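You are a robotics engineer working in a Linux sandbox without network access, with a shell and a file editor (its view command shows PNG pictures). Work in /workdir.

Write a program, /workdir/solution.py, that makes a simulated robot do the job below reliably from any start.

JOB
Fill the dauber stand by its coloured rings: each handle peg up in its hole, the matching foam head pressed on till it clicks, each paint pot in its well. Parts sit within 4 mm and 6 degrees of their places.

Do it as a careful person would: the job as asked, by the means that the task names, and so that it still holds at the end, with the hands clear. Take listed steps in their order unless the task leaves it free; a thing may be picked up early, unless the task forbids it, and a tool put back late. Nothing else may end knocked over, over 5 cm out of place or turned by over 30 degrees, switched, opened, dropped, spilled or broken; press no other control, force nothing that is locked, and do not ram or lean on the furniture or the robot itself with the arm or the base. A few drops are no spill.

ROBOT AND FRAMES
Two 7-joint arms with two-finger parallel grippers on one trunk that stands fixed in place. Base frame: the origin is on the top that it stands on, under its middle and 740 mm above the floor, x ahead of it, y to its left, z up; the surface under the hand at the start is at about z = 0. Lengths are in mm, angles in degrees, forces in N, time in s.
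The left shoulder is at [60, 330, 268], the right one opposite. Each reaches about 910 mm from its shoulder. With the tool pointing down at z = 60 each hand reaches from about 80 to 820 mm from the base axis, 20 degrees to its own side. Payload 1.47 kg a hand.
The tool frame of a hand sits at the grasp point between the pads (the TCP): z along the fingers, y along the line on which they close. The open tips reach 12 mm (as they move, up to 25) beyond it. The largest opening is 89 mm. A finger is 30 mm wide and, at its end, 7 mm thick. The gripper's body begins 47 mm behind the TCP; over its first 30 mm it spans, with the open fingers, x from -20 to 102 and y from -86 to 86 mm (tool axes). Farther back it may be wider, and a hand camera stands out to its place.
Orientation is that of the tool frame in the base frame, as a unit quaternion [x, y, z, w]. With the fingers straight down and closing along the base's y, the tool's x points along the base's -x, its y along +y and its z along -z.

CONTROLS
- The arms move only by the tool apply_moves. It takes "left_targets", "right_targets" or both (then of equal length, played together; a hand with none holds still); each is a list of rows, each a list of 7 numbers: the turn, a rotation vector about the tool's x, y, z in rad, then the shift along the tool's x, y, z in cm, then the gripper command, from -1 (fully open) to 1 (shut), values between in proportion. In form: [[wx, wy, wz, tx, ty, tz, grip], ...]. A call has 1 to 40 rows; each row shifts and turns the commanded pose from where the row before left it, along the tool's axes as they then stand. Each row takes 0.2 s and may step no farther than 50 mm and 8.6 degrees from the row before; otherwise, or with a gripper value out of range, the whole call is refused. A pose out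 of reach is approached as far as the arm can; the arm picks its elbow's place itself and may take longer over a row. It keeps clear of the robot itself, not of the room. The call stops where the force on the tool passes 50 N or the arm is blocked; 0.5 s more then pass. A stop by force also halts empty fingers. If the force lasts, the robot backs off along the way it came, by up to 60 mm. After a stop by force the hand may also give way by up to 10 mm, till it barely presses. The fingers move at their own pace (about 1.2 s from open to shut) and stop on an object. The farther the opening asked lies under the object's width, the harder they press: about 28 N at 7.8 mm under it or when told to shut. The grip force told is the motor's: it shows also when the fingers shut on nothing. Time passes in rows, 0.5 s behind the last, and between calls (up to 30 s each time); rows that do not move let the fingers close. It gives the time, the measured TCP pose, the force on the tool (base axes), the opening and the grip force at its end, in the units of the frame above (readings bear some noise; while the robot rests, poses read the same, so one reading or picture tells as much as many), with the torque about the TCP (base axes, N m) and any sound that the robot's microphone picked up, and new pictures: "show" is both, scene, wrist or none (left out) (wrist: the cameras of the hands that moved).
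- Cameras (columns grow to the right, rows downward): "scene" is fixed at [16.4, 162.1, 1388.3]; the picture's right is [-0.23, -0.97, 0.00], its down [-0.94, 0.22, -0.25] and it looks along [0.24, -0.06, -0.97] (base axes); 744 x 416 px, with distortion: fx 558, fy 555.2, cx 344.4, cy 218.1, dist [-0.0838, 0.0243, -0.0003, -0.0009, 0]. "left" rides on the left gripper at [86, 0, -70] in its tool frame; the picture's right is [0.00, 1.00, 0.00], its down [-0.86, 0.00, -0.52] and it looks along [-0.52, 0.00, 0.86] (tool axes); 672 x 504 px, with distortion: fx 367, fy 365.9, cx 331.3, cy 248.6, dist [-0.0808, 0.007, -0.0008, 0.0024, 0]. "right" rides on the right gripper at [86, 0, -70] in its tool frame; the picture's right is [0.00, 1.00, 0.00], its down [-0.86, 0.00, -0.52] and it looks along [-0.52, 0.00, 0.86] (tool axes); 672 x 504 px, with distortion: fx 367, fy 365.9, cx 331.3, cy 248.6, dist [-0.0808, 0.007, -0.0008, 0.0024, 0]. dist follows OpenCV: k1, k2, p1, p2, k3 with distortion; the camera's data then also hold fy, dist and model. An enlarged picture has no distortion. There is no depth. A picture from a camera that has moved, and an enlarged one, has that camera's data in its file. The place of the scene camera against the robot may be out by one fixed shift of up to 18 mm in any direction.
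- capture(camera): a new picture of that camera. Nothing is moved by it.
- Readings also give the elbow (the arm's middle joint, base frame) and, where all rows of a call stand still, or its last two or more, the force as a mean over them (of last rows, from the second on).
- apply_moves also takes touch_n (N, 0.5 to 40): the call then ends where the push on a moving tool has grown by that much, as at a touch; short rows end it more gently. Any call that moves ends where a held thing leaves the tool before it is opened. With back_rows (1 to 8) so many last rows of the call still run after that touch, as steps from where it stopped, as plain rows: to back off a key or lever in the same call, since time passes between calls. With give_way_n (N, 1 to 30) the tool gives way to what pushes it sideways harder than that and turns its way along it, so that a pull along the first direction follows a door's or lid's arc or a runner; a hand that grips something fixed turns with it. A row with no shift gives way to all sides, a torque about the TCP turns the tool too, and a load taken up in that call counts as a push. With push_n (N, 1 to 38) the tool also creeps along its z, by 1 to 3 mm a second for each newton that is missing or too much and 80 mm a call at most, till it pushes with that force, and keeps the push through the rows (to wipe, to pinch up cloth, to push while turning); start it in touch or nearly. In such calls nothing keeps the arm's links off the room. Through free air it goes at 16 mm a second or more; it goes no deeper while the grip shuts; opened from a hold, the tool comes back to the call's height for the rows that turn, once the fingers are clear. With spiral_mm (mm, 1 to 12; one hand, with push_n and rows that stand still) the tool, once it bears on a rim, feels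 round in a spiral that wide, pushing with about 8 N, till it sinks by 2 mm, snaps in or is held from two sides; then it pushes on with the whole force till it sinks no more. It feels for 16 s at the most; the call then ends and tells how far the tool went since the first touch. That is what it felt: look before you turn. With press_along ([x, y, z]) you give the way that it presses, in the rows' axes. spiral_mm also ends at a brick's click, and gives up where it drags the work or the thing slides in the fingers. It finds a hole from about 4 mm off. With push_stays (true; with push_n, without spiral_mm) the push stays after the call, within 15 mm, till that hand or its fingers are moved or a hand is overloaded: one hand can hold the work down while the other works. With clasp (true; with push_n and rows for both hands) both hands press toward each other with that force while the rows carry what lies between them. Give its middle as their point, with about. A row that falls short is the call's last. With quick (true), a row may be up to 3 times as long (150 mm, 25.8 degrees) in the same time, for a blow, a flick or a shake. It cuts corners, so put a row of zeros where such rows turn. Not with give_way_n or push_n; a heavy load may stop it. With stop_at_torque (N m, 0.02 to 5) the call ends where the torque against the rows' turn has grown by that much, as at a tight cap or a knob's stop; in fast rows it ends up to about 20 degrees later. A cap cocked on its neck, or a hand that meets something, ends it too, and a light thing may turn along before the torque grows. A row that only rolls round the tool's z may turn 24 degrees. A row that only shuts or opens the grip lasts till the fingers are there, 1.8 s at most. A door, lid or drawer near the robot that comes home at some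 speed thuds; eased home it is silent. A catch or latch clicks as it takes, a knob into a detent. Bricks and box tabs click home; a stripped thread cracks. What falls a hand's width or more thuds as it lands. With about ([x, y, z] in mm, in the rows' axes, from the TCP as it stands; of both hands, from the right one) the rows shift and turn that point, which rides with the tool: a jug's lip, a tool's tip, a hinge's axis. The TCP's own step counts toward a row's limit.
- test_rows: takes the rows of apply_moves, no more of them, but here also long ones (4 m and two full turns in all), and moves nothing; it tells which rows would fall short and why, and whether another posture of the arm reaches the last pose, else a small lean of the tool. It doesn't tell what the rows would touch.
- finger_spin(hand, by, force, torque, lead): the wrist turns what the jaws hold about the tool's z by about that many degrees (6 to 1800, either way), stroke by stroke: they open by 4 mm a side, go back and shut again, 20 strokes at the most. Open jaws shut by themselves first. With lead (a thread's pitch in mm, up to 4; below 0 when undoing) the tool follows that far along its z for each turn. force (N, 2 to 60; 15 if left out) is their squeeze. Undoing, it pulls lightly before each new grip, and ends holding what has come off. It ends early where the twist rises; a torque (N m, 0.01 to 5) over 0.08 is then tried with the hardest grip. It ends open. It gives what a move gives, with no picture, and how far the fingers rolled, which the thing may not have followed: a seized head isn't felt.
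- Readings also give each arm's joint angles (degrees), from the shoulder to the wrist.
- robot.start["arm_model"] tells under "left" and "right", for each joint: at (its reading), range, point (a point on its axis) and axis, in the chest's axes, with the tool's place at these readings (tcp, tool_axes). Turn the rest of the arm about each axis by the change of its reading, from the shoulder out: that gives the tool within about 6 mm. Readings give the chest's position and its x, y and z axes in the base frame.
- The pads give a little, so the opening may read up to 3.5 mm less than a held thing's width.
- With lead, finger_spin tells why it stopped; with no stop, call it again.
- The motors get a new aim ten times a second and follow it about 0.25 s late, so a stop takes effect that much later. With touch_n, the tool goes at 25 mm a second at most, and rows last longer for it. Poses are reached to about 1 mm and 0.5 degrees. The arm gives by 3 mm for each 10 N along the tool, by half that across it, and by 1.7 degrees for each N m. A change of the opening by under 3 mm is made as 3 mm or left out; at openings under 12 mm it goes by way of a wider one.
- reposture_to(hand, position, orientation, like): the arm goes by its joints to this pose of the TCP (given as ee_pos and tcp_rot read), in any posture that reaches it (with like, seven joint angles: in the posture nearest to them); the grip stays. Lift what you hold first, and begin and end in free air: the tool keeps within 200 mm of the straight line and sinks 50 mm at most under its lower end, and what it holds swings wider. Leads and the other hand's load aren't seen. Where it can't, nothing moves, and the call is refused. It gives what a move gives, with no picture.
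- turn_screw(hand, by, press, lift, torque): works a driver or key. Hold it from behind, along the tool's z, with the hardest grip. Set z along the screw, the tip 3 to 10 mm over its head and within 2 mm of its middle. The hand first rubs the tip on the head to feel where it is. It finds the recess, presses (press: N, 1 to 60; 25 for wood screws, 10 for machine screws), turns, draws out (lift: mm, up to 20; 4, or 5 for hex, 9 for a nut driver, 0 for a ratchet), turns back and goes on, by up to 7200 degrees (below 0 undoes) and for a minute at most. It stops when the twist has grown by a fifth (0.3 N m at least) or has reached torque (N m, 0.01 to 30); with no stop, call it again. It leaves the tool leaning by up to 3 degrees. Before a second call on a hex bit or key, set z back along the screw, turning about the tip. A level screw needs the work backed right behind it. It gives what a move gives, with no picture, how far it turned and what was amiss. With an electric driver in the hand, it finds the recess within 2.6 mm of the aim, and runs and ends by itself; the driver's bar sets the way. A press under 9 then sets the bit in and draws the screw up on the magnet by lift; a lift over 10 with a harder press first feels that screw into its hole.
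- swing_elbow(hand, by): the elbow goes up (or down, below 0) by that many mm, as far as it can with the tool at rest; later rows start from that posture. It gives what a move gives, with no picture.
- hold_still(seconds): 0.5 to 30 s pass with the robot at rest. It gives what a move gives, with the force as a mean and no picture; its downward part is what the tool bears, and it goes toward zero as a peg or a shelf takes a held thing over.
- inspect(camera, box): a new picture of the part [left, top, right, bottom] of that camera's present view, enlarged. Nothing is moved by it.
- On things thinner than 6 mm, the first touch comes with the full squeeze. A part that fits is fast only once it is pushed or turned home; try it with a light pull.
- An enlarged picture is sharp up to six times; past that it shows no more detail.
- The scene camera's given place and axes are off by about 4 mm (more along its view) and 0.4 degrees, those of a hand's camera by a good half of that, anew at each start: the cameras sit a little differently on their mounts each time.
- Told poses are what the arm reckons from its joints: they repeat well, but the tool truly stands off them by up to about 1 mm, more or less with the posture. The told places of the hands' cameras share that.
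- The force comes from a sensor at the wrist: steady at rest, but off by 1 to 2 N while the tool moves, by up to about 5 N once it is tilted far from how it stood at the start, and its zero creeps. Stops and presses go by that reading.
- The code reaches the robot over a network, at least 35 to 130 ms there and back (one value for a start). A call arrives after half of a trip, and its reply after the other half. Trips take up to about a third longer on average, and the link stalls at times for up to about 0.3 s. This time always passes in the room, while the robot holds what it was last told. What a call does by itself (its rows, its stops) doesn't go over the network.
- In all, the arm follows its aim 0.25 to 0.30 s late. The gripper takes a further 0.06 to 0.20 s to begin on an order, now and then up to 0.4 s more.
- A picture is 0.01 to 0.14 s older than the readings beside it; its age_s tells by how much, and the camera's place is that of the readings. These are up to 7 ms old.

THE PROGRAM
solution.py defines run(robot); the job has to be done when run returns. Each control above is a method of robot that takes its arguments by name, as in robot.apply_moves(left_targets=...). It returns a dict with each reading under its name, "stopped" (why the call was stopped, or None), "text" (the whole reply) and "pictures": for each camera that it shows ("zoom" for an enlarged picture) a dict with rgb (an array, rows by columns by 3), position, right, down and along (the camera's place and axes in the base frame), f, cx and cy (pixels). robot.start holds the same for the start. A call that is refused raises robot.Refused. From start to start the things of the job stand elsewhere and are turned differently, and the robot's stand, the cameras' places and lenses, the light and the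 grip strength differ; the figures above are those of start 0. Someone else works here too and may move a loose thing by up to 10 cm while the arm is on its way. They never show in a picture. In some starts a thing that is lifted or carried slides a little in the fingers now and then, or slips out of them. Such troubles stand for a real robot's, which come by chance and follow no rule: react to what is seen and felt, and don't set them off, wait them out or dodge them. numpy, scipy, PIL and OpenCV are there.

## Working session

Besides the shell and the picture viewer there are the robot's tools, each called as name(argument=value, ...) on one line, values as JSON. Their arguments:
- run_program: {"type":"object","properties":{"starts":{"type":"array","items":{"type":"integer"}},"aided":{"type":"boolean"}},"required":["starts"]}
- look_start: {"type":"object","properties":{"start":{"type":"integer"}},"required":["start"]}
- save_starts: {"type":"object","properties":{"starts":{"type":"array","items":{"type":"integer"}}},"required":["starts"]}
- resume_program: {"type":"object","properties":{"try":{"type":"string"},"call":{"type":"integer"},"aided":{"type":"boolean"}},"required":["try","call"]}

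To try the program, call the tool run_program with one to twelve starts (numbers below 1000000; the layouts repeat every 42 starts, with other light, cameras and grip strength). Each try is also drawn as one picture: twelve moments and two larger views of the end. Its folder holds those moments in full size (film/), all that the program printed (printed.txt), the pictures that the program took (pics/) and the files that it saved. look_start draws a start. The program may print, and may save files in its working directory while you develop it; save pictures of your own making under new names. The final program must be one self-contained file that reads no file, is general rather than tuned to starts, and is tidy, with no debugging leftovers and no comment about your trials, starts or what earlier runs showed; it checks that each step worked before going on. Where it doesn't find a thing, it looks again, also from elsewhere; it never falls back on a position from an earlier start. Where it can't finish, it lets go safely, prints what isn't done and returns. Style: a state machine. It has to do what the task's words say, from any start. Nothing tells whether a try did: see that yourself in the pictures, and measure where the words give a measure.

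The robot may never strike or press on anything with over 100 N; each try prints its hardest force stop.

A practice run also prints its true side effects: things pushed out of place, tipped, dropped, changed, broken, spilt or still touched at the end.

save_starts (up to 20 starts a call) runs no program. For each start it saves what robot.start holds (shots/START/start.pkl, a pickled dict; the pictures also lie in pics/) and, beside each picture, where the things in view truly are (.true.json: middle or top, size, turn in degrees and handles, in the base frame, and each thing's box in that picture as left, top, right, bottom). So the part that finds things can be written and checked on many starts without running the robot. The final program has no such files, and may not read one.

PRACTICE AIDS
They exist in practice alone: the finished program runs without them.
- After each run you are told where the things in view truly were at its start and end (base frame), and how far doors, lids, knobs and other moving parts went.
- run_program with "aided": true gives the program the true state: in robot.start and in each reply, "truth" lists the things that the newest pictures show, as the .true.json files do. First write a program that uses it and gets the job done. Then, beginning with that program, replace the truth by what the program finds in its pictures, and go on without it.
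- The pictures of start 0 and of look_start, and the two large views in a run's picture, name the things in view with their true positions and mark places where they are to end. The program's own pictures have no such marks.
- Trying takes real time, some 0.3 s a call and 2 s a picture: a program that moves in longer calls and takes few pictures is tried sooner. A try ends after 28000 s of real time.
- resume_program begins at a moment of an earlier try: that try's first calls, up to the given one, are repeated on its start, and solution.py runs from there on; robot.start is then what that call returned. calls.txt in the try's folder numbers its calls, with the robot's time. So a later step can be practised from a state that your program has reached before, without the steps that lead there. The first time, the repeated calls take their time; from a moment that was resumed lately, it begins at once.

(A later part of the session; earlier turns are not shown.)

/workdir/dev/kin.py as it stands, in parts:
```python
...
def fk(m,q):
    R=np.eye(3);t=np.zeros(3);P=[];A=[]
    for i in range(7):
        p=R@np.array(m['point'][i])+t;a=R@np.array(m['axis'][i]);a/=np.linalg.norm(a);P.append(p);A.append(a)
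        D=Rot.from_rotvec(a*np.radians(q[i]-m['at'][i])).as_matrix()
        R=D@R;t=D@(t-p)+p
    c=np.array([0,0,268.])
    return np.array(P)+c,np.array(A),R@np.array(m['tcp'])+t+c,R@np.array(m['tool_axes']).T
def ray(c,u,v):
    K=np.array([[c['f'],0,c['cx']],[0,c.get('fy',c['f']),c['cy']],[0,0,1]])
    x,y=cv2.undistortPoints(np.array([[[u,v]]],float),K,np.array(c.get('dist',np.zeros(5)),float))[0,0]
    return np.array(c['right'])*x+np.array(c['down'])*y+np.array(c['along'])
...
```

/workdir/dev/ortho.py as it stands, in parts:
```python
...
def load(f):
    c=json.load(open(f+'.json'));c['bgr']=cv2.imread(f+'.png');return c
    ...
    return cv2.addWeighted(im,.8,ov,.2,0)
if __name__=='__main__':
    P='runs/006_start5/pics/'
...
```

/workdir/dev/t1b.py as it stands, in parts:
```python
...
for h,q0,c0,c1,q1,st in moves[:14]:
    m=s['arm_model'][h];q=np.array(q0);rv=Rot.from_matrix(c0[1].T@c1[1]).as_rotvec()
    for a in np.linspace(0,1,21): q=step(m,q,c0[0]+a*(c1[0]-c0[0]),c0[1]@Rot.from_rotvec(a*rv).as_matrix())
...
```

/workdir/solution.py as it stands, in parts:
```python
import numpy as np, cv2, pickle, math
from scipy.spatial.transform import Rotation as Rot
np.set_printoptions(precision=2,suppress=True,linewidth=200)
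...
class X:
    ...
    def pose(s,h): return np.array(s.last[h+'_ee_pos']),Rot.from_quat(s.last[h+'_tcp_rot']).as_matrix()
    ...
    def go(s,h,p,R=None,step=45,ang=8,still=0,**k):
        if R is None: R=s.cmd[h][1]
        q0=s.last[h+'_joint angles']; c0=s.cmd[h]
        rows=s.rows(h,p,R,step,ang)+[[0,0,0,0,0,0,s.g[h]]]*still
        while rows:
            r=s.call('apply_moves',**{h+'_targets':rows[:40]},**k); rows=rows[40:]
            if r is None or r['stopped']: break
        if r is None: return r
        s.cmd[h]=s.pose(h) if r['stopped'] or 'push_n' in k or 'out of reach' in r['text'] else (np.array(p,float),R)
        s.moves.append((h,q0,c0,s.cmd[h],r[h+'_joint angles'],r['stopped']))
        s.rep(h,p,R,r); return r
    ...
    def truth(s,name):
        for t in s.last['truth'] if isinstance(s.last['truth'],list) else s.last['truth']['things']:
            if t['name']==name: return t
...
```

run_program(starts=[0,42,84], aided=true)

```text
start 0: the program ran to its end; ended at 60 s after 41 calls; force stops 1, the hardest at 50 N; side effects: none; picture: runs/008_start0/film.png
truly, at the start (base frame, mm): white dauber handle middle [337.0, 298.0, 57.0], turned -90.0 degrees; white paint pot middle [344.0, -321.0, 32.0], turned 101.0 degrees; pink dauber handle middle [255.0, 298.0, 57.0], turned -90.0 degrees; pink paint pot middle [488.0, 209.0, 32.0], turned 148.0 degrees; purple dauber handle middle [337.0, 374.0, 57.0], turned -90.0 degrees; purple paint pot middle [409.0, -41.0, 32.0], turned -35.0 degrees; red dauber handle middle [255.0, 450.0, 57.0], turned -90.0 degrees; red paint pot middle [392.0, 402.0, 32.0], turned 179.0 degrees; green dauber handle middle [255.0, 374.0, 57.0], turned -90.0 degrees; green paint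 pot middle [461.0, -178.0, 32.0], turned 162.0 degrees; white foam head middle [229.0, -316.0, 30.0], turned -81.0 degrees; pink foam head middle [337.0, -214.0, 30.0], turned -90.0 degrees; purple foam head middle [160.0, -196.0, 21.0], turned -32.0 degrees; red foam head middle [212.0, -82.0, 30.0], turned -170.0 degrees; green foam head middle [312.0, -118.0, 30.0], turned 2.0 degrees; dauber stand middle [318.0, 80.0, 29.0], turned -90.0 degrees
truly, at the end (base frame, mm): white paint pot middle [344.0, -321.0, 32.0], turned 101.0 degrees; pink dauber handle middle [255.0, 298.0, 57.0], turned -90.0 degrees; pink paint pot middle [488.0, 209.0, 32.0], turned 148.0 degrees; purple dauber handle middle [337.0, 374.0, 57.0], turned -90.0 degrees; purple paint pot middle [409.0, -41.0, 32.0], turned -35.0 degrees; red paint pot middle [392.0, 402.0, 32.0], turned 179.0 degrees; green dauber handle middle [349.0, -48.0, 65.0], turned -88.0 degrees; green paint pot middle [461.0, -178.0, 32.0], turned 162.0 degrees; white foam head middle [229.0, -316.0, 30.0], turned -81.0 degrees; pink foam head middle [337.0, -214.0, 30.0], turned -90.0 degrees; purple foam head middle [160.0, -196.0, 21.0], turned -32.0 degrees; red foam head middle [212.0, -82.0, 30.0], turned -170.0 degrees; green foam head middle [349.0, -48.0, 124.0], turned 3.0 degrees; dauber stand middle [319.0, 80.0, 29.0], turned -90.0 degrees; dauber parts board middle [380.0, 80.0, 17.0], turned -90.0 degrees
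] ang 0.26 F [-0.3, -0.4, 0.1] w 40.3 ['stops so far: 1, the hardest at 50 N']
t=41.2 go right [346. -48. 150.] err [0.6 0.8 1.7] ang 0.20 F [0.2, -0.3, 3.2] w 40.3 ['stops so far: 1, the hardest at 50 N']
t=42.4 go right [346. -48. 125.] err [ 0.6  0.7 24.8] ang 0.16 F [0.3, -0.7, 0.3] w 40.3 ['stops so far: 1, the hardest at 50 N', "stopped in row 3 (right hand): the force on the tool changed by as much as was asked; the commanded pose now lies on the row's line, as far along as the tool got"]
t=43.6 go right [346.6 -47.3 147.8] err [0.4 0.3 1.3] ang 0.16 F [0.2, -0.4, 2.9] w 40.3 ['stops so far: 1, the hardest at 50 N']
t=44.7 go right [346.6 -47.3 145.8] err [0.3 0.5 3.2] ang 0.32 F [0.5, -0.7, 5.5] w 40.3 ['stops so far: 1, the hardest at 50 N']
t=45.9 go right [346.6 -47.3 143.8] err [0.1 0.6 2.9] ang 0.32 F [0.4, -0.7, 4.9] w 40.3 ['stops so far: 1, the hardest at 50 N']
t=47.1 go right [346.6 -47.3 141.8] err [0.6 0.8 3.5] ang 0.26 F [0.5, -0.6, 6.4] w 40.3 ['heard: snap', 'stops so far: 1, the hardest at 50 N']
t=48.3 go right [346.6 -47.3 139.8] err [1.1 0.7 5.3] ang 0.41 F [0.2, -1.0, 9.2] w 40.3 ['stops so far: 1, the hardest at 50 N']
t=49.5 go right [346.6 -47.3 137.8] err [1.5 1.4 7. ] ang 0.36 F [-0.2, -2.0, 13.2] w 40.3 ['stops so far: 1, the hardest at 50 N']
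t=50.6 go right [346.6 -47.3 135.8] err [1.7 1.7 8.9] ang 0.36 F [-0.7, -2.4, 16.9] w 40.3 ['stops so far: 1, the hardest at 50 N']
t=51.8 go right [346.6 -47.3 133.8] err [ 2.5  1.8 10.8] ang 0.58 F [-0.6, -2.5, 19.8] w 40.3 ['stops so far: 1, the hardest at 50 N']
t=53.0 go right [346.6 -47.3 131.8] err [ 3.   2.6 12.4] ang 0.78 F [-0.9, -3.6, 22.3] w 40.3 ['stops so far: 1, the hardest at 50 N']
t=54.2 go right [346.6 -47.3 129.8] err [ 3.6  2.7 13.9] ang 0.99 F [-0.9, -3.6, 24.6] w 40.3 ['stops so far: 1, the hardest at 50 N']
t=55.4 go right [346.6 -47.3 127.8] err [ 3.6  3.2 13. ] ang 0.99 F [-0.3, -3.2, 23.3] w 40.3 ['stops so far: 1, the hardest at 50 N']
t=56.5 go right [346.6 -47.3 125.8] err [ 4.2  3.1 14.5] ang 0.99 F [-1.1, -3.7, 24.5] w 40.3 ['stops so far: 1, the hardest at 50 N']
t=58.7 grip right 58 -> 57.6 0.1 F [0.0, -0.7, 0.4] p [350.5, -45.0, 140.6] ['stops so far: 1, the hardest at 50 N']
t=59.6 go right [346.6 -47.3 175.8] err [-0.9 -0.3  0.5] ang 0.26 F [-0.5, -0.5, 0.2] w 57.6 ['stops so far: 1, the hardest at 50 N']
    green dauber handle [349.0, -48.0, 65.0] 0 [17.0, 113.0]
    green foam head [349.0, -48.0, 124.0] 0 [103.0, 146.0]
wall 139.79552102088928

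start 42: the program ran to its end; ended at 43 s after 30 calls; force stops 1, the hardest at 50 N; side effects: none; picture: runs/008_start42/film.png
truly, at the start (base frame, mm): white dauber handle middle [337.0, 298.0, 57.0], turned -90.0 degrees; white paint pot middle [344.0, -321.0, 32.0], turned 101.0 degrees; pink dauber handle middle [255.0, 298.0, 57.0], turned -90.0 degrees; pink paint pot middle [488.0, 209.0, 32.0], turned 148.0 degrees; purple dauber handle middle [337.0, 374.0, 57.0], turned -90.0 degrees; purple paint pot middle [409.0, -41.0, 32.0], turned -35.0 degrees; red dauber handle middle [255.0, 450.0, 57.0], turned -90.0 degrees; red paint pot middle [392.0, 402.0, 32.0], turned 179.0 degrees; green dauber handle middle [255.0, 374.0, 57.0], turned -90.0 degrees; green paint pot middle [461.0, -178.0, 32.0], turned 162.0 degrees; white foam head middle [229.0, -316.0, 30.0], turned -81.0 degrees; pink foam head middle [337.0, -214.0, 30.0], turned -90.0 degrees; purple foam head middle [160.0, -196.0, 21.0], turned -32.0 degrees; red foam head middle [212.0, -82.0, 30.0], turned -170.0 degrees; green foam head middle [312.0, -118.0, 30.0], turned 2.0 degrees; dauber stand middle [318.0, 80.0, 29.0], turned -90.0 degrees
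truly, at the end (base frame, mm): white dauber handle middle [337.0, 298.0, 57.0], turned -90.0 degrees; white paint pot middle [344.0, -321.0, 32.0], turned 101.0 degrees; pink dauber handle middle [255.0, 298.0, 57.0], turned -90.0 degrees; pink paint pot middle [488.0, 209.0, 32.0], turned 148.0 degrees; purple dauber handle middle [337.0, 374.0, 57.0], turned -90.0 degrees; purple paint pot middle [409.0, -41.0, 32.0], turned -35.0 degrees; red dauber handle middle [255.0, 450.0, 57.0], turned -90.0 degrees; red paint pot middle [392.0, 402.0, 32.0], turned 179.0 degrees; green dauber handle middle [347.0, -48.0, 65.0], turned -97.0 degrees; green paint pot middle [461.0, -178.0, 32.0], turned 162.0 degrees; white foam head middle [229.0, -316.0, 30.0], turned -81.0 degrees; pink foam head middle [337.0, -214.0, 30.0], turned -90.0 degrees; purple foam head middle [160.0, -196.0, 21.0], turned -32.0 degrees; red foam head middle [212.0, -82.0, 30.0], turned -170.0 degrees; green foam head middle [347.0, -48.0, 124.0], turned 4.0 degrees; dauber stand middle [318.0, 80.0, 29.0], turned -90.0 degrees
.  -0.6 -0.4] ang 0.20 F [-0.3, 0.1, 0.0] w 58.0 
REFUSED reposture_to it found no way there; nothing moved
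t=27.4 go right [ 312. -118.   40.] err [-0.4 -0.6 17.7] ang 0.57 F [-0.3, 0.1, 0.1] w 58.0 ['stops so far: 1, the hardest at 50 N', 'stopped in row 7 (right hand): the force on the tool passed its limit at 50 N (the readings are from after the stop); the commanded pose is now the measured one']
t=28.9 grip right 0 -> 28.3 27.8 F [0.3, -0.2, 2.5] p [312.1, -118.2, 58.9] ['stops so far: 1, the hardest at 50 N']
t=31.0 go right [ 312. -118.  190.] err [0.3 1.4 0.3] ang 0.11 F [0.0, -0.1, -0.1] w 28.3 ['stops so far: 1, the hardest at 50 N']
t=33.0 go right [347.5 -48.  190. ] err [-0.5  0.1  0.3] ang 0.16 F [0.0, 0.2, 0.0] w 28.3 ['stops so far: 1, the hardest at 50 N']
t=34.7 go right [347.5 -48.  170. ] err [-0.7  0.8  0.3] ang 0.16 F [-0.6, 0.0, 0.4] w 40.3 ['stops so far: 1, the hardest at 50 N']
t=35.5 go right [347.5 -48.  160. ] err [-0.1  1.2  0.2] ang 0.16 F [-0.5, -0.1, 0.9] w 40.3 ['stops so far: 1, the hardest at 50 N']
t=36.4 go right [347.5 -48.  150. ] err [0.9 2.1 4.2] ang 0.26 F [0.0, -0.3, 5.0] w 40.3 ['stops so far: 1, the hardest at 50 N']
t=37.7 go right [347.5 -48.  125. ] err [ 0.3  1.7 26.9] ang 0.16 F [-0.5, -0.6, 0.9] w 40.3 ['heard: snap', 'stops so far: 1, the hardest at 50 N', "stopped in row 3 (right hand): the force on the tool changed by as much as was asked; the commanded pose now lies on the row's line, as far along as the tool got"]
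t=39.4 go right [347.8 -46.3 151.9] err [ 3.3  2.9 -3.2] ang 1.06 F [-2.4, -3.2, 25.4] w 40.3 ['stops so far: 1, the hardest at 50 N']
dict_keys(['stopped', 'text', 'time', 'left_ee_pos', 'left_tcp_rot', 'left_ft_force', 'left_mean force', 'left_ft_torque', 'left_width', 'left_grip_force', 'left_joint angles', 'left_elbow', 'right_ee_pos', 'right_tcp_rot', 'right_ft_force', 'right_mean force', 'right_ft_torque', 'right_width', 'right_grip_force', 'right_joint angles', 'right_elbow', "right joints allow a turn about the tool's z of", 'chest position', 'chest axes', 'stops so far', 'truth', 'pictures'])
t=42.1 grip right 58 -> 58.0 0.1 F [-0.1, 0.4, 0.2] p [350.4, -44.5, 149.5] ['stops so far: 1, the hardest at 50 N']
t=43.1 go right [351.1 -43.4 198.7] err [ -3.1  -3.2 -14.5] ang 0.92 F [0.1, 0.2, 0.6] w 58.0 ['stops so far: 1, the hardest at 50 N']
    green dauber handle [347.0, -48.0, 65.0] 0 [17.0, 113.0]
    green foam head [347.0, -48.0, 124.0] 1 [103.0, 146.0]
wall 109.5135407447815

start 84: the program ran to its end; ended at 45 s after 30 calls; force stops 1, the hardest at 50 N; side effects: none; picture: runs/008_start84/film.png
truly, at the start (base frame, mm): white dauber handle middle [337.0, 298.0, 57.0], turned -90.0 degrees; white paint pot middle [344.0, -321.0, 32.0], turned 101.0 degrees; pink dauber handle middle [255.0, 298.0, 57.0], turned -90.0 degrees; pink paint pot middle [488.0, 209.0, 32.0], turned 148.0 degrees; purple dauber handle middle [337.0, 374.0, 57.0], turned -90.0 degrees; purple paint pot middle [409.0, -41.0, 32.0], turned -35.0 degrees; red dauber handle middle [255.0, 450.0, 57.0], turned -90.0 degrees; red paint pot middle [392.0, 402.0, 32.0], turned 179.0 degrees; green dauber handle middle [255.0, 374.0, 57.0], turned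 -90.0 degrees; green paint pot middle [461.0, -178.0, 32.0], turned 162.0 degrees; white foam head middle [229.0, -316.0, 30.0], turned -81.0 degrees; pink foam head middle [337.0, -214.0, 30.0], turned -90.0 degrees; purple foam head middle [160.0, -196.0, 21.0], turned -32.0 degrees; red foam head middle [212.0, -82.0, 30.0], turned -170.0 degrees; green foam head middle [312.0, -118.0, 30.0], turned 2.0 degrees; dauber stand middle [318.0, 80.0, 29.0], turned -90.0 degrees
truly, at the end (base frame, mm): white dauber handle middle [337.0, 298.0, 57.0], turned -90.0 degrees; white paint pot middle [344.0, -321.0, 32.0], turned 101.0 degrees; pink dauber handle middle [255.0, 298.0, 57.0], turned -90.0 degrees; pink paint pot middle [488.0, 209.0, 32.0], turned 148.0 degrees; purple dauber handle middle [337.0, 374.0, 57.0], turned -90.0 degrees; purple paint pot middle [409.0, -41.0, 32.0], turned -35.0 degrees; red dauber handle middle [255.0, 450.0, 57.0], turned -90.0 degrees; red paint pot middle [392.0, 402.0, 32.0], turned 179.0 degrees; green dauber handle middle [348.0, -48.0, 65.0], turned -97.0 degrees; green paint pot middle [461.0, -178.0, 32.0], turned 162.0 degrees; white foam head middle [229.0, -316.0, 30.0], turned -81.0 degrees; pink foam head middle [337.0, -214.0, 30.0], turned -90.0 degrees; purple foam head middle [160.0, -196.0, 21.0], turned -32.0 degrees; red foam head middle [212.0, -82.0, 30.0], turned -170.0 degrees; green foam head middle [348.0, -48.0, 124.0], turned 3.0 degrees; dauber stand middle [319.0, 80.0, 29.0], turned -90.0 degrees
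d): the force on the tool passed its limit at 50 N (the readings are from after the stop); the commanded pose is now the measured one']
t=33.2 grip right 32 -> 33.9 6.0 F [0.0, 0.0, 0.3] p [312.1, -117.1, 52.9] ['stops so far: 1, the hardest at 50 N']
t=34.7 go right [ 312. -118.  190.] err [ 0.1 -0.1  0.4] ang 0.26 F [0.3, 0.0, -0.1] w 33.9 ['stops so far: 1, the hardest at 50 N']
t=35.8 go right [348. -46. 190.] err [ 0.  -0.1  0.2] ang 0.34 F [0.0, -0.4, 0.2] w 33.9 ['stops so far: 1, the hardest at 50 N']
t=36.6 go right [348. -46. 170.] err [-0.2 -0.4  0.3] ang 0.34 F [-0.6, -0.9, -0.2] w 38.3 ['stops so far: 1, the hardest at 50 N']
t=37.9 go right [348. -46. 160.] err [-0.2 -0.7  0.1] ang 0.34 F [-0.1, -0.2, 0.2] w 40.3 ['stops so far: 1, the hardest at 50 N']
t=38.7 go right [348. -46. 150.] err [0.5 0.  2.4] ang 0.28 F [-0.4, -0.5, 3.1] w 40.3 ['stops so far: 1, the hardest at 50 N']
t=39.8 go right [348. -46. 125.] err [ 0.5  0.2 25.5] ang 0.34 F [0.1, -0.3, -0.2] w 40.3 ['stops so far: 1, the hardest at 50 N', "stopped in row 2 (right hand): the force on the tool changed by as much as was asked; the commanded pose now lies on the row's line, as far along as the tool got"]
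t=42.5 go right [348.5 -45.8 150.5] err [ 2.3  1.3 -4.5] ang 0.11 F [-0.7, -1.6, 2.2] w 40.3 ['the right tool went since the first touch: [2.0, 0.7, -3.9]', 'heard: snap', 'stops so far: 1, the hardest at 50 N', 'stopped in row 5 (right hand): it sank and bears again, or is held from two sides; the commanded pose is now the measured one']
dict_keys(['stopped', 'text', 'time', 'left_ee_pos', 'left_tcp_rot', 'left_ft_force', 'left_mean force', 'left_ft_torque', 'left_width', 'left_grip_force', 'left_joint angles', 'left_elbow', 'right_ee_pos', 'right_tcp_rot', 'right_ft_force', 'right_mean force', 'right_ft_torque', 'right_width', 'right_grip_force', 'right_joint angles', 'right_elbow', "right joints allow a turn about the tool's z of", 'the right tool went since the first touch', 'chest position', 'chest axes', 'heard', 'stops so far', 'stopped in row 5 (right hand)', 'truth', 'pictures'])
t=43.7 grip right 58 -> 58.0 0.1 F [-0.2, -0.1, 0.0] p [350.9, -44.5, 144.9] ['stops so far: 1, the hardest at 50 N']
t=44.7 go right [350.8 -44.5 196. ] err [-0.4  0.4 -0.4] ang 0.11 F [-0.1, -0.1, 0.0] w 58.0 ['stops so far: 1, the hardest at 50 N']
    green dauber handle [348.0, -48.0, 65.0] 0 [17.0, 113.0]
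    green foam head [348.0, -48.0, 124.0] 0 [103.0, 146.0]
wall 104.04715609550476
```

```bash
cd /workdir; for R in $(ls -d runs/*|tail -3); do echo $R; head -1 $R/printed.txt; tail -n +15 $R/printed.txt | sed 's/the force on the tool changed.*/touch/'; done
```

```text
runs/008_start0
variant 0
t=31.4 go right [ 312. -118.   40.] err [-0.8 -0.2 10.1] ang 0.43 F [0.2, -0.3, 0.3] w 58.1 ['stops so far: 1, the hardest at 50 N', 'stopped in row 7 (right hand): the force on the tool passed its limit at 50 N (the readings are from after the stop); the commanded pose is now the measured one']
t=32.8 grip right 32 -> 34.8 6.2 F [-0.2, -1.0, 3.0] p [311.1, -118.1, 51.5] ['stops so far: 1, the hardest at 50 N']
t=35.0 go right [ 312. -118.  190.] err [0.4 1.  0.4] ang 0.28 F [-0.1, -0.3, 0.4] w 34.3 ['stops so far: 1, the hardest at 50 N']
t=36.9 go right [346. -48. 190.] err [ 0.7 -0.3  0.7] ang 0.11 F [0.2, -0.1, 0.3] w 34.3 ['stops so far: 1, the hardest at 50 N']
t=39.6 go right [346. -48. 170.] err [0.2 0.6 0.7] ang 0.16 F [0.1, -0.5, 0.0] w 40.3 ['stops so far: 1, the hardest at 50 N']
t=40.4 go right [346. -48. 160.] err [0.1 0.3 0.1] ang 0.26 F [-0.3, -0.4, 0.1] w 40.3 ['stops so far: 1, the hardest at 50 N']
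t=41.2 go right [346. -48. 150.] err [0.6 0.8 1.7] ang 0.20 F [0.2, -0.3, 3.2] w 40.3 ['stops so far: 1, the hardest at 50 N']
t=42.4 go right [346. -48. 125.] err [ 0.6  0.7 24.8] ang 0.16 F [0.3, -0.7, 0.3] w 40.3 ['stops so far: 1, the hardest at 50 N', "stopped in row 3 (right hand): touch
t=43.6 go right [346.6 -47.3 147.8] err [0.4 0.3 1.3] ang 0.16 F [0.2, -0.4, 2.9] w 40.3 ['stops so far: 1, the hardest at 50 N']
t=44.7 go right [346.6 -47.3 145.8] err [0.3 0.5 3.2] ang 0.32 F [0.5, -0.7, 5.5] w 40.3 ['stops so far: 1, the hardest at 50 N']
t=45.9 go right [346.6 -47.3 143.8] err [0.1 0.6 2.9] ang 0.32 F [0.4, -0.7, 4.9] w 40.3 ['stops so far: 1, the hardest at 50 N']
t=47.1 go right [346.6 -47.3 141.8] err [0.6 0.8 3.5] ang 0.26 F [0.5, -0.6, 6.4] w 40.3 ['heard: snap', 'stops so far: 1, the hardest at 50 N']
t=48.3 go right [346.6 -47.3 139.8] err [1.1 0.7 5.3] ang 0.41 F [0.2, -1.0, 9.2] w 40.3 ['stops so far: 1, the hardest at 50 N']
t=49.5 go right [346.6 -47.3 137.8] err [1.5 1.4 7. ] ang 0.36 F [-0.2, -2.0, 13.2] w 40.3 ['stops so far: 1, the hardest at 50 N']
t=50.6 go right [346.6 -47.3 135.8] err [1.7 1.7 8.9] ang 0.36 F [-0.7, -2.4, 16.9] w 40.3 ['stops so far: 1, the hardest at 50 N']
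t=51.8 go right [346.6 -47.3 133.8] err [ 2.5  1.8 10.8] ang 0.58 F [-0.6, -2.5, 19.8] w 40.3 ['stops so far: 1, the hardest at 50 N']
t=53.0 go right [346.6 -47.3 131.8] err [ 3.   2.6 12.4] ang 0.78 F [-0.9, -3.6, 22.3] w 40.3 ['stops so far: 1, the hardest at 50 N']
t=54.2 go right [346.6 -47.3 129.8] err [ 3.6  2.7 13.9] ang 0.99 F [-0.9, -3.6, 24.6] w 40.3 ['stops so far: 1, the hardest at 50 N']
t=55.4 go right [346.6 -47.3 127.8] err [ 3.6  3.2 13. ] ang 0.99 F [-0.3, -3.2, 23.3] w 40.3 ['stops so far: 1, the hardest at 50 N']
t=56.5 go right [346.6 -47.3 125.8] err [ 4.2  3.1 14.5] ang 0.99 F [-1.1, -3.7, 24.5] w 40.3 ['stops so far: 1, the hardest at 50 N']
t=58.7 grip right 58 -> 57.6 0.1 F [0.0, -0.7, 0.4] p [350.5, -45.0, 140.6] ['stops so far: 1, the hardest at 50 N']
t=59.6 go right [346.6 -47.3 175.8] err [-0.9 -0.3  0.5] ang 0.26 F [-0.5, -0.5, 0.2] w 57.6 ['stops so far: 1, the hardest at 50 N']
    green dauber handle [349.0, -48.0, 65.0] 0 [17.0, 113.0]
    green foam head [349.0, -48.0, 124.0] 0 [103.0, 146.0]
wall 139.79552102088928
runs/008_start42
variant 1
t=27.4 go right [ 312. -118.   40.] err [-0.4 -0.6 17.7] ang 0.57 F [-0.3, 0.1, 0.1] w 58.0 ['stops so far: 1, the hardest at 50 N', 'stopped in row 7 (right hand): the force on the tool passed its limit at 50 N (the readings are from after the stop); the commanded pose is now the measured one']
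t=28.9 grip right 0 -> 28.3 27.8 F [0.3, -0.2, 2.5] p [312.1, -118.2, 58.9] ['stops so far: 1, the hardest at 50 N']
t=31.0 go right [ 312. -118.  190.] err [0.3 1.4 0.3] ang 0.11 F [0.0, -0.1, -0.1] w 28.3 ['stops so far: 1, the hardest at 50 N']
t=33.0 go right [347.5 -48.  190. ] err [-0.5  0.1  0.3] ang 0.16 F [0.0, 0.2, 0.0] w 28.3 ['stops so far: 1, the hardest at 50 N']
t=34.7 go right [347.5 -48.  170. ] err [-0.7  0.8  0.3] ang 0.16 F [-0.6, 0.0, 0.4] w 40.3 ['stops so far: 1, the hardest at 50 N']
t=35.5 go right [347.5 -48.  160. ] err [-0.1  1.2  0.2] ang 0.16 F [-0.5, -0.1, 0.9] w 40.3 ['stops so far: 1, the hardest at 50 N']
t=36.4 go right [347.5 -48.  150. ] err [0.9 2.1 4.2] ang 0.26 F [0.0, -0.3, 5.0] w 40.3 ['stops so far: 1, the hardest at 50 N']
t=37.7 go right [347.5 -48.  125. ] err [ 0.3  1.7 26.9] ang 0.16 F [-0.5, -0.6, 0.9] w 40.3 ['heard: snap', 'stops so far: 1, the hardest at 50 N', "stopped in row 3 (right hand): touch
t=39.4 go right [347.8 -46.3 151.9] err [ 3.3  2.9 -3.2] ang 1.06 F [-2.4, -3.2, 25.4] w 40.3 ['stops so far: 1, the hardest at 50 N']
dict_keys(['stopped', 'text', 'time', 'left_ee_pos', 'left_tcp_rot', 'left_ft_force', 'left_mean force', 'left_ft_torque', 'left_width', 'left_grip_force', 'left_joint angles', 'left_elbow', 'right_ee_pos', 'right_tcp_rot', 'right_ft_force', 'right_mean force', 'right_ft_torque', 'right_width', 'right_grip_force', 'right_joint angles', 'right_elbow', "right joints allow a turn about the tool's z of", 'chest position', 'chest axes', 'stops so far', 'truth', 'pictures'])
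t=42.1 grip right 58 -> 58.0 0.1 F [-0.1, 0.4, 0.2] p [350.4, -44.5, 149.5] ['stops so far: 1, the hardest at 50 N']
t=43.1 go right [351.1 -43.4 198.7] err [ -3.1  -3.2 -14.5] ang 0.92 F [0.1, 0.2, 0.6] w 58.0 ['stops so far: 1, the hardest at 50 N']
    green dauber handle [347.0, -48.0, 65.0] 0 [17.0, 113.0]
    green foam head [347.0, -48.0, 124.0] 1 [103.0, 146.0]
wall 109.5135407447815
runs/008_start84
variant 2
t=31.4 go right [ 312. -118.   40.] err [ 0.   1.  12.3] ang 0.43 F [-0.1, 0.2, -0.3] w 58.0 ['stops so far: 1, the hardest at 50 N', 'stopped in row 7 (right hand): the force on the tool passed its limit at 50 N (the readings are from after the stop); the commanded pose is now the measured one']
t=33.2 grip right 32 -> 33.9 6.0 F [0.0, 0.0, 0.3] p [312.1, -117.1, 52.9] ['stops so far: 1, the hardest at 50 N']
t=34.7 go right [ 312. -118.  190.] err [ 0.1 -0.1  0.4] ang 0.26 F [0.3, 0.0, -0.1] w 33.9 ['stops so far: 1, the hardest at 50 N']
t=35.8 go right [348. -46. 190.] err [ 0.  -0.1  0.2] ang 0.34 F [0.0, -0.4, 0.2] w 33.9 ['stops so far: 1, the hardest at 50 N']
t=36.6 go right [348. -46. 170.] err [-0.2 -0.4  0.3] ang 0.34 F [-0.6, -0.9, -0.2] w 38.3 ['stops so far: 1, the hardest at 50 N']
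t=37.9 go right [348. -46. 160.] err [-0.2 -0.7  0.1] ang 0.34 F [-0.1, -0.2, 0.2] w 40.3 ['stops so far: 1, the hardest at 50 N']
t=38.7 go right [348. -46. 150.] err [0.5 0.  2.4] ang 0.28 F [-0.4, -0.5, 3.1] w 40.3 ['stops so far: 1, the hardest at 50 N']
t=39.8 go right [348. -46. 125.] err [ 0.5  0.2 25.5] ang 0.34 F [0.1, -0.3, -0.2] w 40.3 ['stops so far: 1, the hardest at 50 N', "stopped in row 2 (right hand): touch
t=42.5 go right [348.5 -45.8 150.5] err [ 2.3  1.3 -4.5] ang 0.11 F [-0.7, -1.6, 2.2] w 40.3 ['the right tool went since the first touch: [2.0, 0.7, -3.9]', 'heard: snap', 'stops so far: 1, the hardest at 50 N', 'stopped in row 5 (right hand): it sank and bears again, or is held from two sides; the commanded pose is now the measured one']
dict_keys(['stopped', 'text', 'time', 'left_ee_pos', 'left_tcp_rot', 'left_ft_force', 'left_mean force', 'left_ft_torque', 'left_width', 'left_grip_force', 'left_joint angles', 'left_elbow', 'right_ee_pos', 'right_tcp_rot', 'right_ft_force', 'right_mean force', 'right_ft_torque', 'right_width', 'right_grip_force', 'right_joint angles', 'right_elbow', "right joints allow a turn about the tool's z of", 'the right tool went since the first touch', 'chest position', 'chest axes', 'heard', 'stops so far', 'stopped in row 5 (right hand)', 'truth', 'pictures'])
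t=43.7 grip right 58 -> 58.0 0.1 F [-0.2, -0.1, 0.0] p [350.9, -44.5, 144.9] ['stops so far: 1, the hardest at 50 N']
t=44.7 go right [350.8 -44.5 196. ] err [-0.4  0.4 -0.4] ang 0.11 F [-0.1, -0.1, 0.0] w 58.0 ['stops so far: 1, the hardest at 50 N']
    green dauber handle [348.0, -48.0, 65.0] 0 [17.0, 113.0]
    green foam head [348.0, -48.0, 124.0] 0 [103.0, 146.0]
wall 104.04715609550476
```

```bash
cd /workdir
cat > dev/t3.py <<'E'
from ortho import *
P='runs/006_start5/pics/'
c=load(P+'047_right');s=672/744
for uv in [(487,335),(487,347),(497,350),(497,480),(740,333),(740,345),(232,240),(232,500)]:
    d=ray(c,uv[0]*s,uv[1]*s);p=np.array(c['position'])
    print(uv,[p+d*(y-p[1])/d[1] for y in (700,780)])
def tri(obs):
    A=np.zeros((3,3));b=np.zeros(3)
    for c,u,v in obs:
        d=ray(c,u,v);d/=np.linalg.norm(d);M=np.eye(3)-np.outer(d,d);A+=M;b+=M@np.array(c['position'])
    return np.linalg.solve(A,b)
c52=load(P+'052_right');c55=load(P+'055_right');cs=load(P+'056_scene')
print('sill',tri([(c,487*s,335*s),(c55,436*s,(1666-1116)*s)]))
print('bracket front',tri([(c52,(1096-744)*s,(848-558)*s),(c55,410*s,(1410-1116)*s)]),tri([(c52,(1146-744)*s,(848-558)*s),(c55,445*s,(1393-1116)*s)]))
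for uv in [(1215-744,1372-1116),(1300-744,1360-1116),(1385-744,1348-1116),(1415-744,1300-1116),(1190-744,1350-1116),(1232-744,1397-1116)]:
    d=ray(cs,*uv);p=np.array(cs['position']);print(uv,p+d*(0-p[1])/d[1])
E
python3 dev/t3.py
```

```text
(487, 335) [array([119.83, 700.  , 248.84]), array([ 95.98, 780.  , 255.12])]
(487, 347) [array([120.16, 700.  , 278.56]), array([ 96.33, 780.  , 287.19])]
(497, 350) [array([ 95.13, 700.  , 286.16]), array([ 69.31, 780.  , 295.4 ])]
(497, 480) [array([ 96.11, 700.  , 608.84]), array([ 70.37, 780.  , 643.72])]
(740, 333) [array([-567.3 ,  700.  ,  252.84]), array([-645.74,  780.  ,  259.43])]
(740, 345) [array([-566.12,  700.  ,  284.55]), array([-644.46,  780.  ,  293.66])]
(232, 240) [array([758.94, 700.  ,  11.66]), array([785.85, 780.  ,  -0.91])]
(232, 500) [array([752.53, 700.  , 662.13]), array([778.93, 780.  , 701.23])]
sill [ 352.37 -141.15  282.08]
bracket front [62.14 23.99 84.9 ] [ 75.78 -34.14  94.87]
(471, 256) [ -7.49   0.   135.23]
(556, 244) [-98.66   0.   487.2 ]
(641, 232) [-151.36    0.    689.42]
(671, 184) [-120.63    0.    805.25]
(446, 234) [ 69.57   0.   122.87]
(488, 281) [-75.73   0.    91.54]
```

```bash
mkdir -p /workdir/src; cd /workdir; cat > src/p0_head.py <<'E'
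"""Fill the dauber stand: handles into their holes, foam heads onto the pegs, pots into their wells.

The job is a state machine (class Job).  It rests on three layers:
  Eyes   finds the stand and the parts by fitting their outlines to the hand cameras' pictures,
  Room   tells how far a hand or an arm stays from everything around it,
  Rig    plans and drives the two arms.
Lengths are in mm, angles in degrees unless a name says otherwise, forces in N; all in the base frame.
"""
import math
from collections import namedtuple
from dataclasses import dataclass, field

import cv2
import numpy as np
from scipy.optimize import least_squares
from scipy.spatial.transform import Rotation

HANDS = ("left", "right")
COLOURS = ("white", "pink", "purple", "red", "green")
KINDS = ("handle", "head", "pot")

# The board and the stand.  The stand's x runs from its wells to its holes, its y along the rows.
BOARD_TOP, BOARD_HALF = 9.0, np.array([175.0, 410.0])
STAND_HALF, STAND_STEP = np.array([52.0, 160.0]), 2.0
SLOT_Y = np.array([-128.0, -64.0, 0.0, 64.0, 128.0])
HOLE_X, HOLE_TOP, HOLE_FLOOR, HOLE_RING = 28.0, 49.0, 17.0, (8.0, 17.0)
WELL_X, WELL_TOP, WELL_FLOOR, WELL_RING = -26.0, 29.0, 15.0, (19.0, 23.75)
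SOCKET_RADIUS, SOCKET_TOP = 15.0, 33.0
COLLAR_TOP, PEG_LENGTH = 86.0, 10.0

FULL_OPENING = 89.0
UP = np.array([0.0, 0.0, 1.0])
POINTING_DOWN = np.diag([-1.0, 1.0, -1.0])

Pose = namedtuple("Pose", "p R")


# ---------------------------------------------------------------------------------------- geometry

def unit(v):
    v = np.asarray(v, float)
    return v / np.maximum(np.linalg.norm(v, axis=-1, keepdims=True), 1e-12)


def turn(rotvec):
    return Rotation.from_rotvec(rotvec).as_matrix()


def rotvec_of(matrix):
    return Rotation.from_matrix(matrix).as_rotvec()


def about_z(degrees):
    return turn(np.multiply.outer(np.radians(degrees), UP))


def wrapped(degrees):
    return (degrees + 180.0) % 360.0 - 180.0


def angle_between(a, b):
    return math.degrees(math.acos(np.clip(np.dot(unit(a), unit(b)), -1.0, 1.0)))


def frame_around(axis):
    """A rotation whose z column is the axis."""
    x = unit(np.cross([0.0, 1.0, 0.0] if abs(axis[1]) < 0.8 else [1.0, 0.0, 0.0], axis))
    return np.column_stack([x, np.cross(axis, x), axis])


def tool_axes(yaw, lean=0.0):
    """Fingers down, closing level.  At yaw 0 the camera is on the robot's side; a lean above 0 lowers it."""
    return about_z(yaw) @ turn([0.0, -math.radians(lean), 0.0]) @ POINTING_DOWN


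def yaw_of(R):
    return math.degrees(math.atan2(-R[0, 1], R[1, 1]))


def between(a, b, steps, laps=0):
    """Poses along the straight way from a to b (without a); laps adds whole turns about the vertical."""
    swing = wrapped(yaw_of(b.R) - yaw_of(a.R)) + 360.0 * laps
    rest = rotvec_of(a.R.T @ about_z(-swing) @ b.R)
    share = np.arange(1, steps + 1) / steps
    return Pose(a.p + np.outer(share, b.p - a.p), about_z(share * swing) @ a.R @ turn(np.outer(share, rest)))


def steps_between(a, b, step_mm, step_degrees, laps=0):
    swing = wrapped(yaw_of(b.R) - yaw_of(a.R)) + 360.0 * laps
    rest = math.degrees(np.linalg.norm(rotvec_of(a.R.T @ about_z(-swing) @ b.R)))
    return max(1, math.ceil(np.linalg.norm(b.p - a.p) / step_mm), math.ceil((abs(swing) + rest) / step_degrees))


@dataclass
class Place:
    """Where a flat-standing thing is: its middle on the table and its turn."""
    xy: np.ndarray
    yaw: float

    def to_base(self, local):
        return np.asarray(local, float) @ about_z(self.yaw).T + np.append(self.xy, 0.0)

    def to_local(self, points):
        return (np.asarray(points, float) - np.append(self.xy, 0.0)) @ about_z(self.yaw)

E
cat > src/p3_room.py <<'E'

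# ---------------------------------------------------------------------------------------- arms and room

class Arm:
    """Kinematics of one arm.  Joint vectors come in batches, (n, 7), in radians."""

    def __init__(self, model, chest):
        self.at = np.radians(model["at"])
        self.limits = np.radians(model["range"])
        self.points = np.array(model["point"]) + chest
        self.axes = unit(model["axis"])
        self.tcp = np.array(model["tcp"]) + chest
        self.tool = Rotation.from_matrix(np.transpose(model["tool_axes"])).as_matrix()
        self.skews = np.cross(np.eye(3), self.axes[:, None, :])
        self.shoulder = self.points[0]
        self.sense = np.sign(self.axes[0, 2])

    def forward(self, q):
        """Points on the joints' axes, the axes, and the tool's pose."""
        angles = (q - self.at)[:, :, None, None]
        turns = np.eye(3) + np.sin(angles) * self.skews + (1 - np.cos(angles)) * (self.skews @ self.skews)
        R, t = np.broadcast_to(np.eye(3), (len(q), 3, 3)), np.zeros((len(q), 3))
        points, axes = np.empty((len(q), 7, 3)), np.empty((len(q), 7, 3))
        for i in range(7):
            points[:, i], axes[:, i] = R @ self.points[i] + t, R @ self.axes[i]
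            R = R @ turns[:, i]
            t = points[:, i] - R @ self.points[i]
        return points, axes, Pose(R @ self.tcp + t, R @ self.tool)

    def linearise(self, q, goal):
        points, axes, tool = self.forward(q)
        jacobian = np.concatenate([np.cross(axes, tool.p[:, None] - points) / 300.0, axes], axis=2)
        error = np.concatenate([(goal.p - tool.p) / 300.0, rotvec_of(goal.R @ tool.R.transpose(0, 2, 1))], axis=1)
        return jacobian.transpose(0, 2, 1), error

    def approach(self, q, goal, rounds):
        """Least joint motion toward the goal, as the arm itself does it; also the error left."""
        for _ in range(rounds):
            jacobian, error = self.linearise(q, goal)
            back = jacobian.transpose(0, 2, 1)
            step = (back @ np.linalg.solve(jacobian @ back + 1e-5 * np.eye(6), error[:, :, None]))[:, :, 0]
            q = q + step / np.maximum(1.0, np.abs(step).max(axis=1, keepdims=True) / 0.5)
        return q, np.linalg.norm(error, axis=1)

    def follow(self, q, path):
        """The postures along a path of poses, or None where the arm could not follow it smoothly."""
        postures = [q]
        for p, R in zip(*path):
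            q, error = self.approach(q[None], Pose(p, R), 2)
            q = q[0]
            if error[0] > 0.03 or self.slack(q) < 2.0 or np.abs(q - postures[-1]).max() > 0.6:
                return None
            postures.append(q)
        return np.array(postures[1:])

    def postures_for(self, goals):
        """Postures with the elbow in different places for each goal: (index of the goal, posture)."""
        swivels = np.radians([-80, -55, -30, 0, 30, 55, 80])
        index = np.repeat(np.arange(len(goals.p)), len(swivels))
        goal = Pose(goals.p[index], goals.R[index])
        swivel = np.tile(swivels, len(goals.p))
        wrist = goal.p - 247.0 * goal.R[:, :, 2] - self.shoulder
        reach = np.hypot(wrist[:, 0], wrist[:, 1])
        q = np.tile(np.radians([0.0, 0.0, 0.0, 0.0, 0.0, 60.0, 0.0]), (len(index), 1))
        q[:, 0], q[:, 2] = self.sense * np.arctan2(wrist[:, 1], wrist[:, 0]) + swivel, -swivel
        q[:, 1] = np.radians(np.interp(reach, [150, 400, 700], [-55, -10, 50]))
        q[:, 3] = np.radians(np.interp(reach, [150, 400, 700], [165, 135, 50]))
        _, axes, tool = self.forward(q)
        side, wanted = tool.R[:, :, 1], goal.R[:, :, 1]
        q[:, 6] = np.arctan2((np.cross(side, wanted) * axes[:, 6]).sum(axis=1), (side * wanted).sum(axis=1))
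        q, error = self.approach(q, goal, 10)
        q[:, ::2] = np.radians(wrapped(np.degrees(q[:, ::2])))
        good = (error < 1e-3) & (self.slack(q) > 4.0)
        return index[good], q[good]

    def slack(self, q):
        """Degrees to the nearest joint limit."""
        return np.degrees(np.minimum(q - self.limits[:, 0], self.limits[:, 1] - q).min(axis=-1))

    def awkwardness(self, q):
        """Grows near joint limits and singular postures, and as the elbow drops to a side."""
        points, _, tool = self.forward(q)
        ease = np.linalg.svd(self.linearise(q, tool)[0], compute_uv=False)[:, -1]
        return (np.maximum(0.0, 14.0 - self.slack(q)) + 150.0 * np.maximum(0.0, 0.2 - ease)
                + 0.05 * np.maximum(0.0, 520.0 - points[:, 3, 2]))

    def balls(self, q):
        """Balls that wrap the links from the upper arm to the wrist: centres (n, k, 3), radii (k,)."""
        points, axes, tool = self.forward(q)
        shoulder, upper, elbow, wrist, flange = (points[:, i] for i in (0, 2, 3, 4, 6))
        crook = wrist + axes[:, 4] * ((elbow - wrist) * axes[:, 4]).sum(axis=1, keepdims=True)
        knuckle = flange - 97.0 * tool.R[:, :, 2]
        centres = [shoulder + share * (upper - shoulder) for share in (0.35, 0.7)] + [elbow]
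        centres += [crook + share * (wrist - crook) for share in (0.1, 0.35, 0.6, 0.8, 1.0)]
        centres += [knuckle, (knuckle + flange) / 2]
        return np.stack(centres, axis=1), np.array([70.0, 70, 85, 65, 60, 62, 70, 68, 55, 50]), tool


def fingertip(opening):
    """How far the fingertips reach beyond the TCP; they swing on 55 mm links."""
    return math.sqrt(55.0 ** 2 - (opening / 2 - 9.0) ** 2) - 30.0


def hand_balls(opening):
    """The hand as balls (x, y, z, radius) in the tool frame; the thin fingers are a cloud of points."""
    tip, half = fingertip(opening), opening / 2
    balls = [(92, 0, -80, 22), (60, 0, -103, 13), (-47, 0, -89, 19), (-47, 0, -108, 19),
             (0, 0, -130, 42), (0, 0, -165, 45)]
    for side in (-1, 1):
        for back, thickness in ((0, 7), (12, 11), (25, 14), (38, 20)):
            balls += [(x, side * (half + y), tip - back, 0) for x in (-15, 0, 15) for y in (0, thickness)]
        balls += [(0, side * (half + 21), tip - 60, 15), (0, side * max(half + 28, 45), tip - 82, 15),
                  (0, side * 22, -72, 26), (0, side * 25, -100, 32)]
    return np.array(balls, float)


def gap_to_box(points, low, high):
    outside = np.maximum(np.asarray(low) - points, points - np.asarray(high))
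    return np.linalg.norm(np.maximum(outside, 0.0), axis=-1) + np.minimum(outside.max(axis=-1), 0.0)


def gap_to_pillars(points, pillars):
    """Distance to the nearest of some upright cylinders (x, y, radius, bottom, top)."""
    x, y, radius, bottom, top = np.transpose(pillars)
    out = np.hypot(points[..., 0, None] - x, points[..., 1, None] - y) - radius
    over = np.maximum(points[..., 2, None] - top, bottom - points[..., 2, None])
    gaps = np.hypot(np.maximum(out, 0.0), np.maximum(over, 0.0)) + np.minimum(np.maximum(out, over), 0.0)
    return gaps.min(axis=-1)


def gap_to_rod(points, a, b):
    a, b = np.asarray(a, float), np.asarray(b, float)
    share = np.clip((points - a) @ (b - a) / ((b - a) @ (b - a)), 0.0, 1.0)
    return np.linalg.norm(points - a - share[..., None] * (b - a), axis=-1)


class Room:
    """Everything that the hands and arms have to keep clear of."""
    WALL_BEYOND_BOARD = 150.0       # the room's walls run this close past the board's left and far edges
    SILL_DEPTH, SILL_Z, SILL_END = 50.0, (240.0, 295.0), 130.0

    def __init__(self, shoulders):
        self.shoulders = shoulders
        self.stand = self.board = None
        self.parts = {}
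        self.sockets = []

    def floor_at(self, point):
        return BOARD_TOP if self.on_board_by(point) > 0 else 0.0

    def on_board_by(self, point):
        """How far inside the board's outline a point lies; below 0 outside."""
        return float((BOARD_HALF - np.abs(self.board.to_local(point)[:2])).min())

    def wall_limits(self):
        if self.board is None:
            return 720.0, 400.0
        return self.board.xy + BOARD_HALF + self.WALL_BEYOND_BOARD

    def gap_to_things(self, points, skip=()):
        """Distance to the table and what is on it.  Before the survey, all below 160 mm counts as taken."""
        if self.stand is None or self.board is None:
            return points[..., 2] - 160.0
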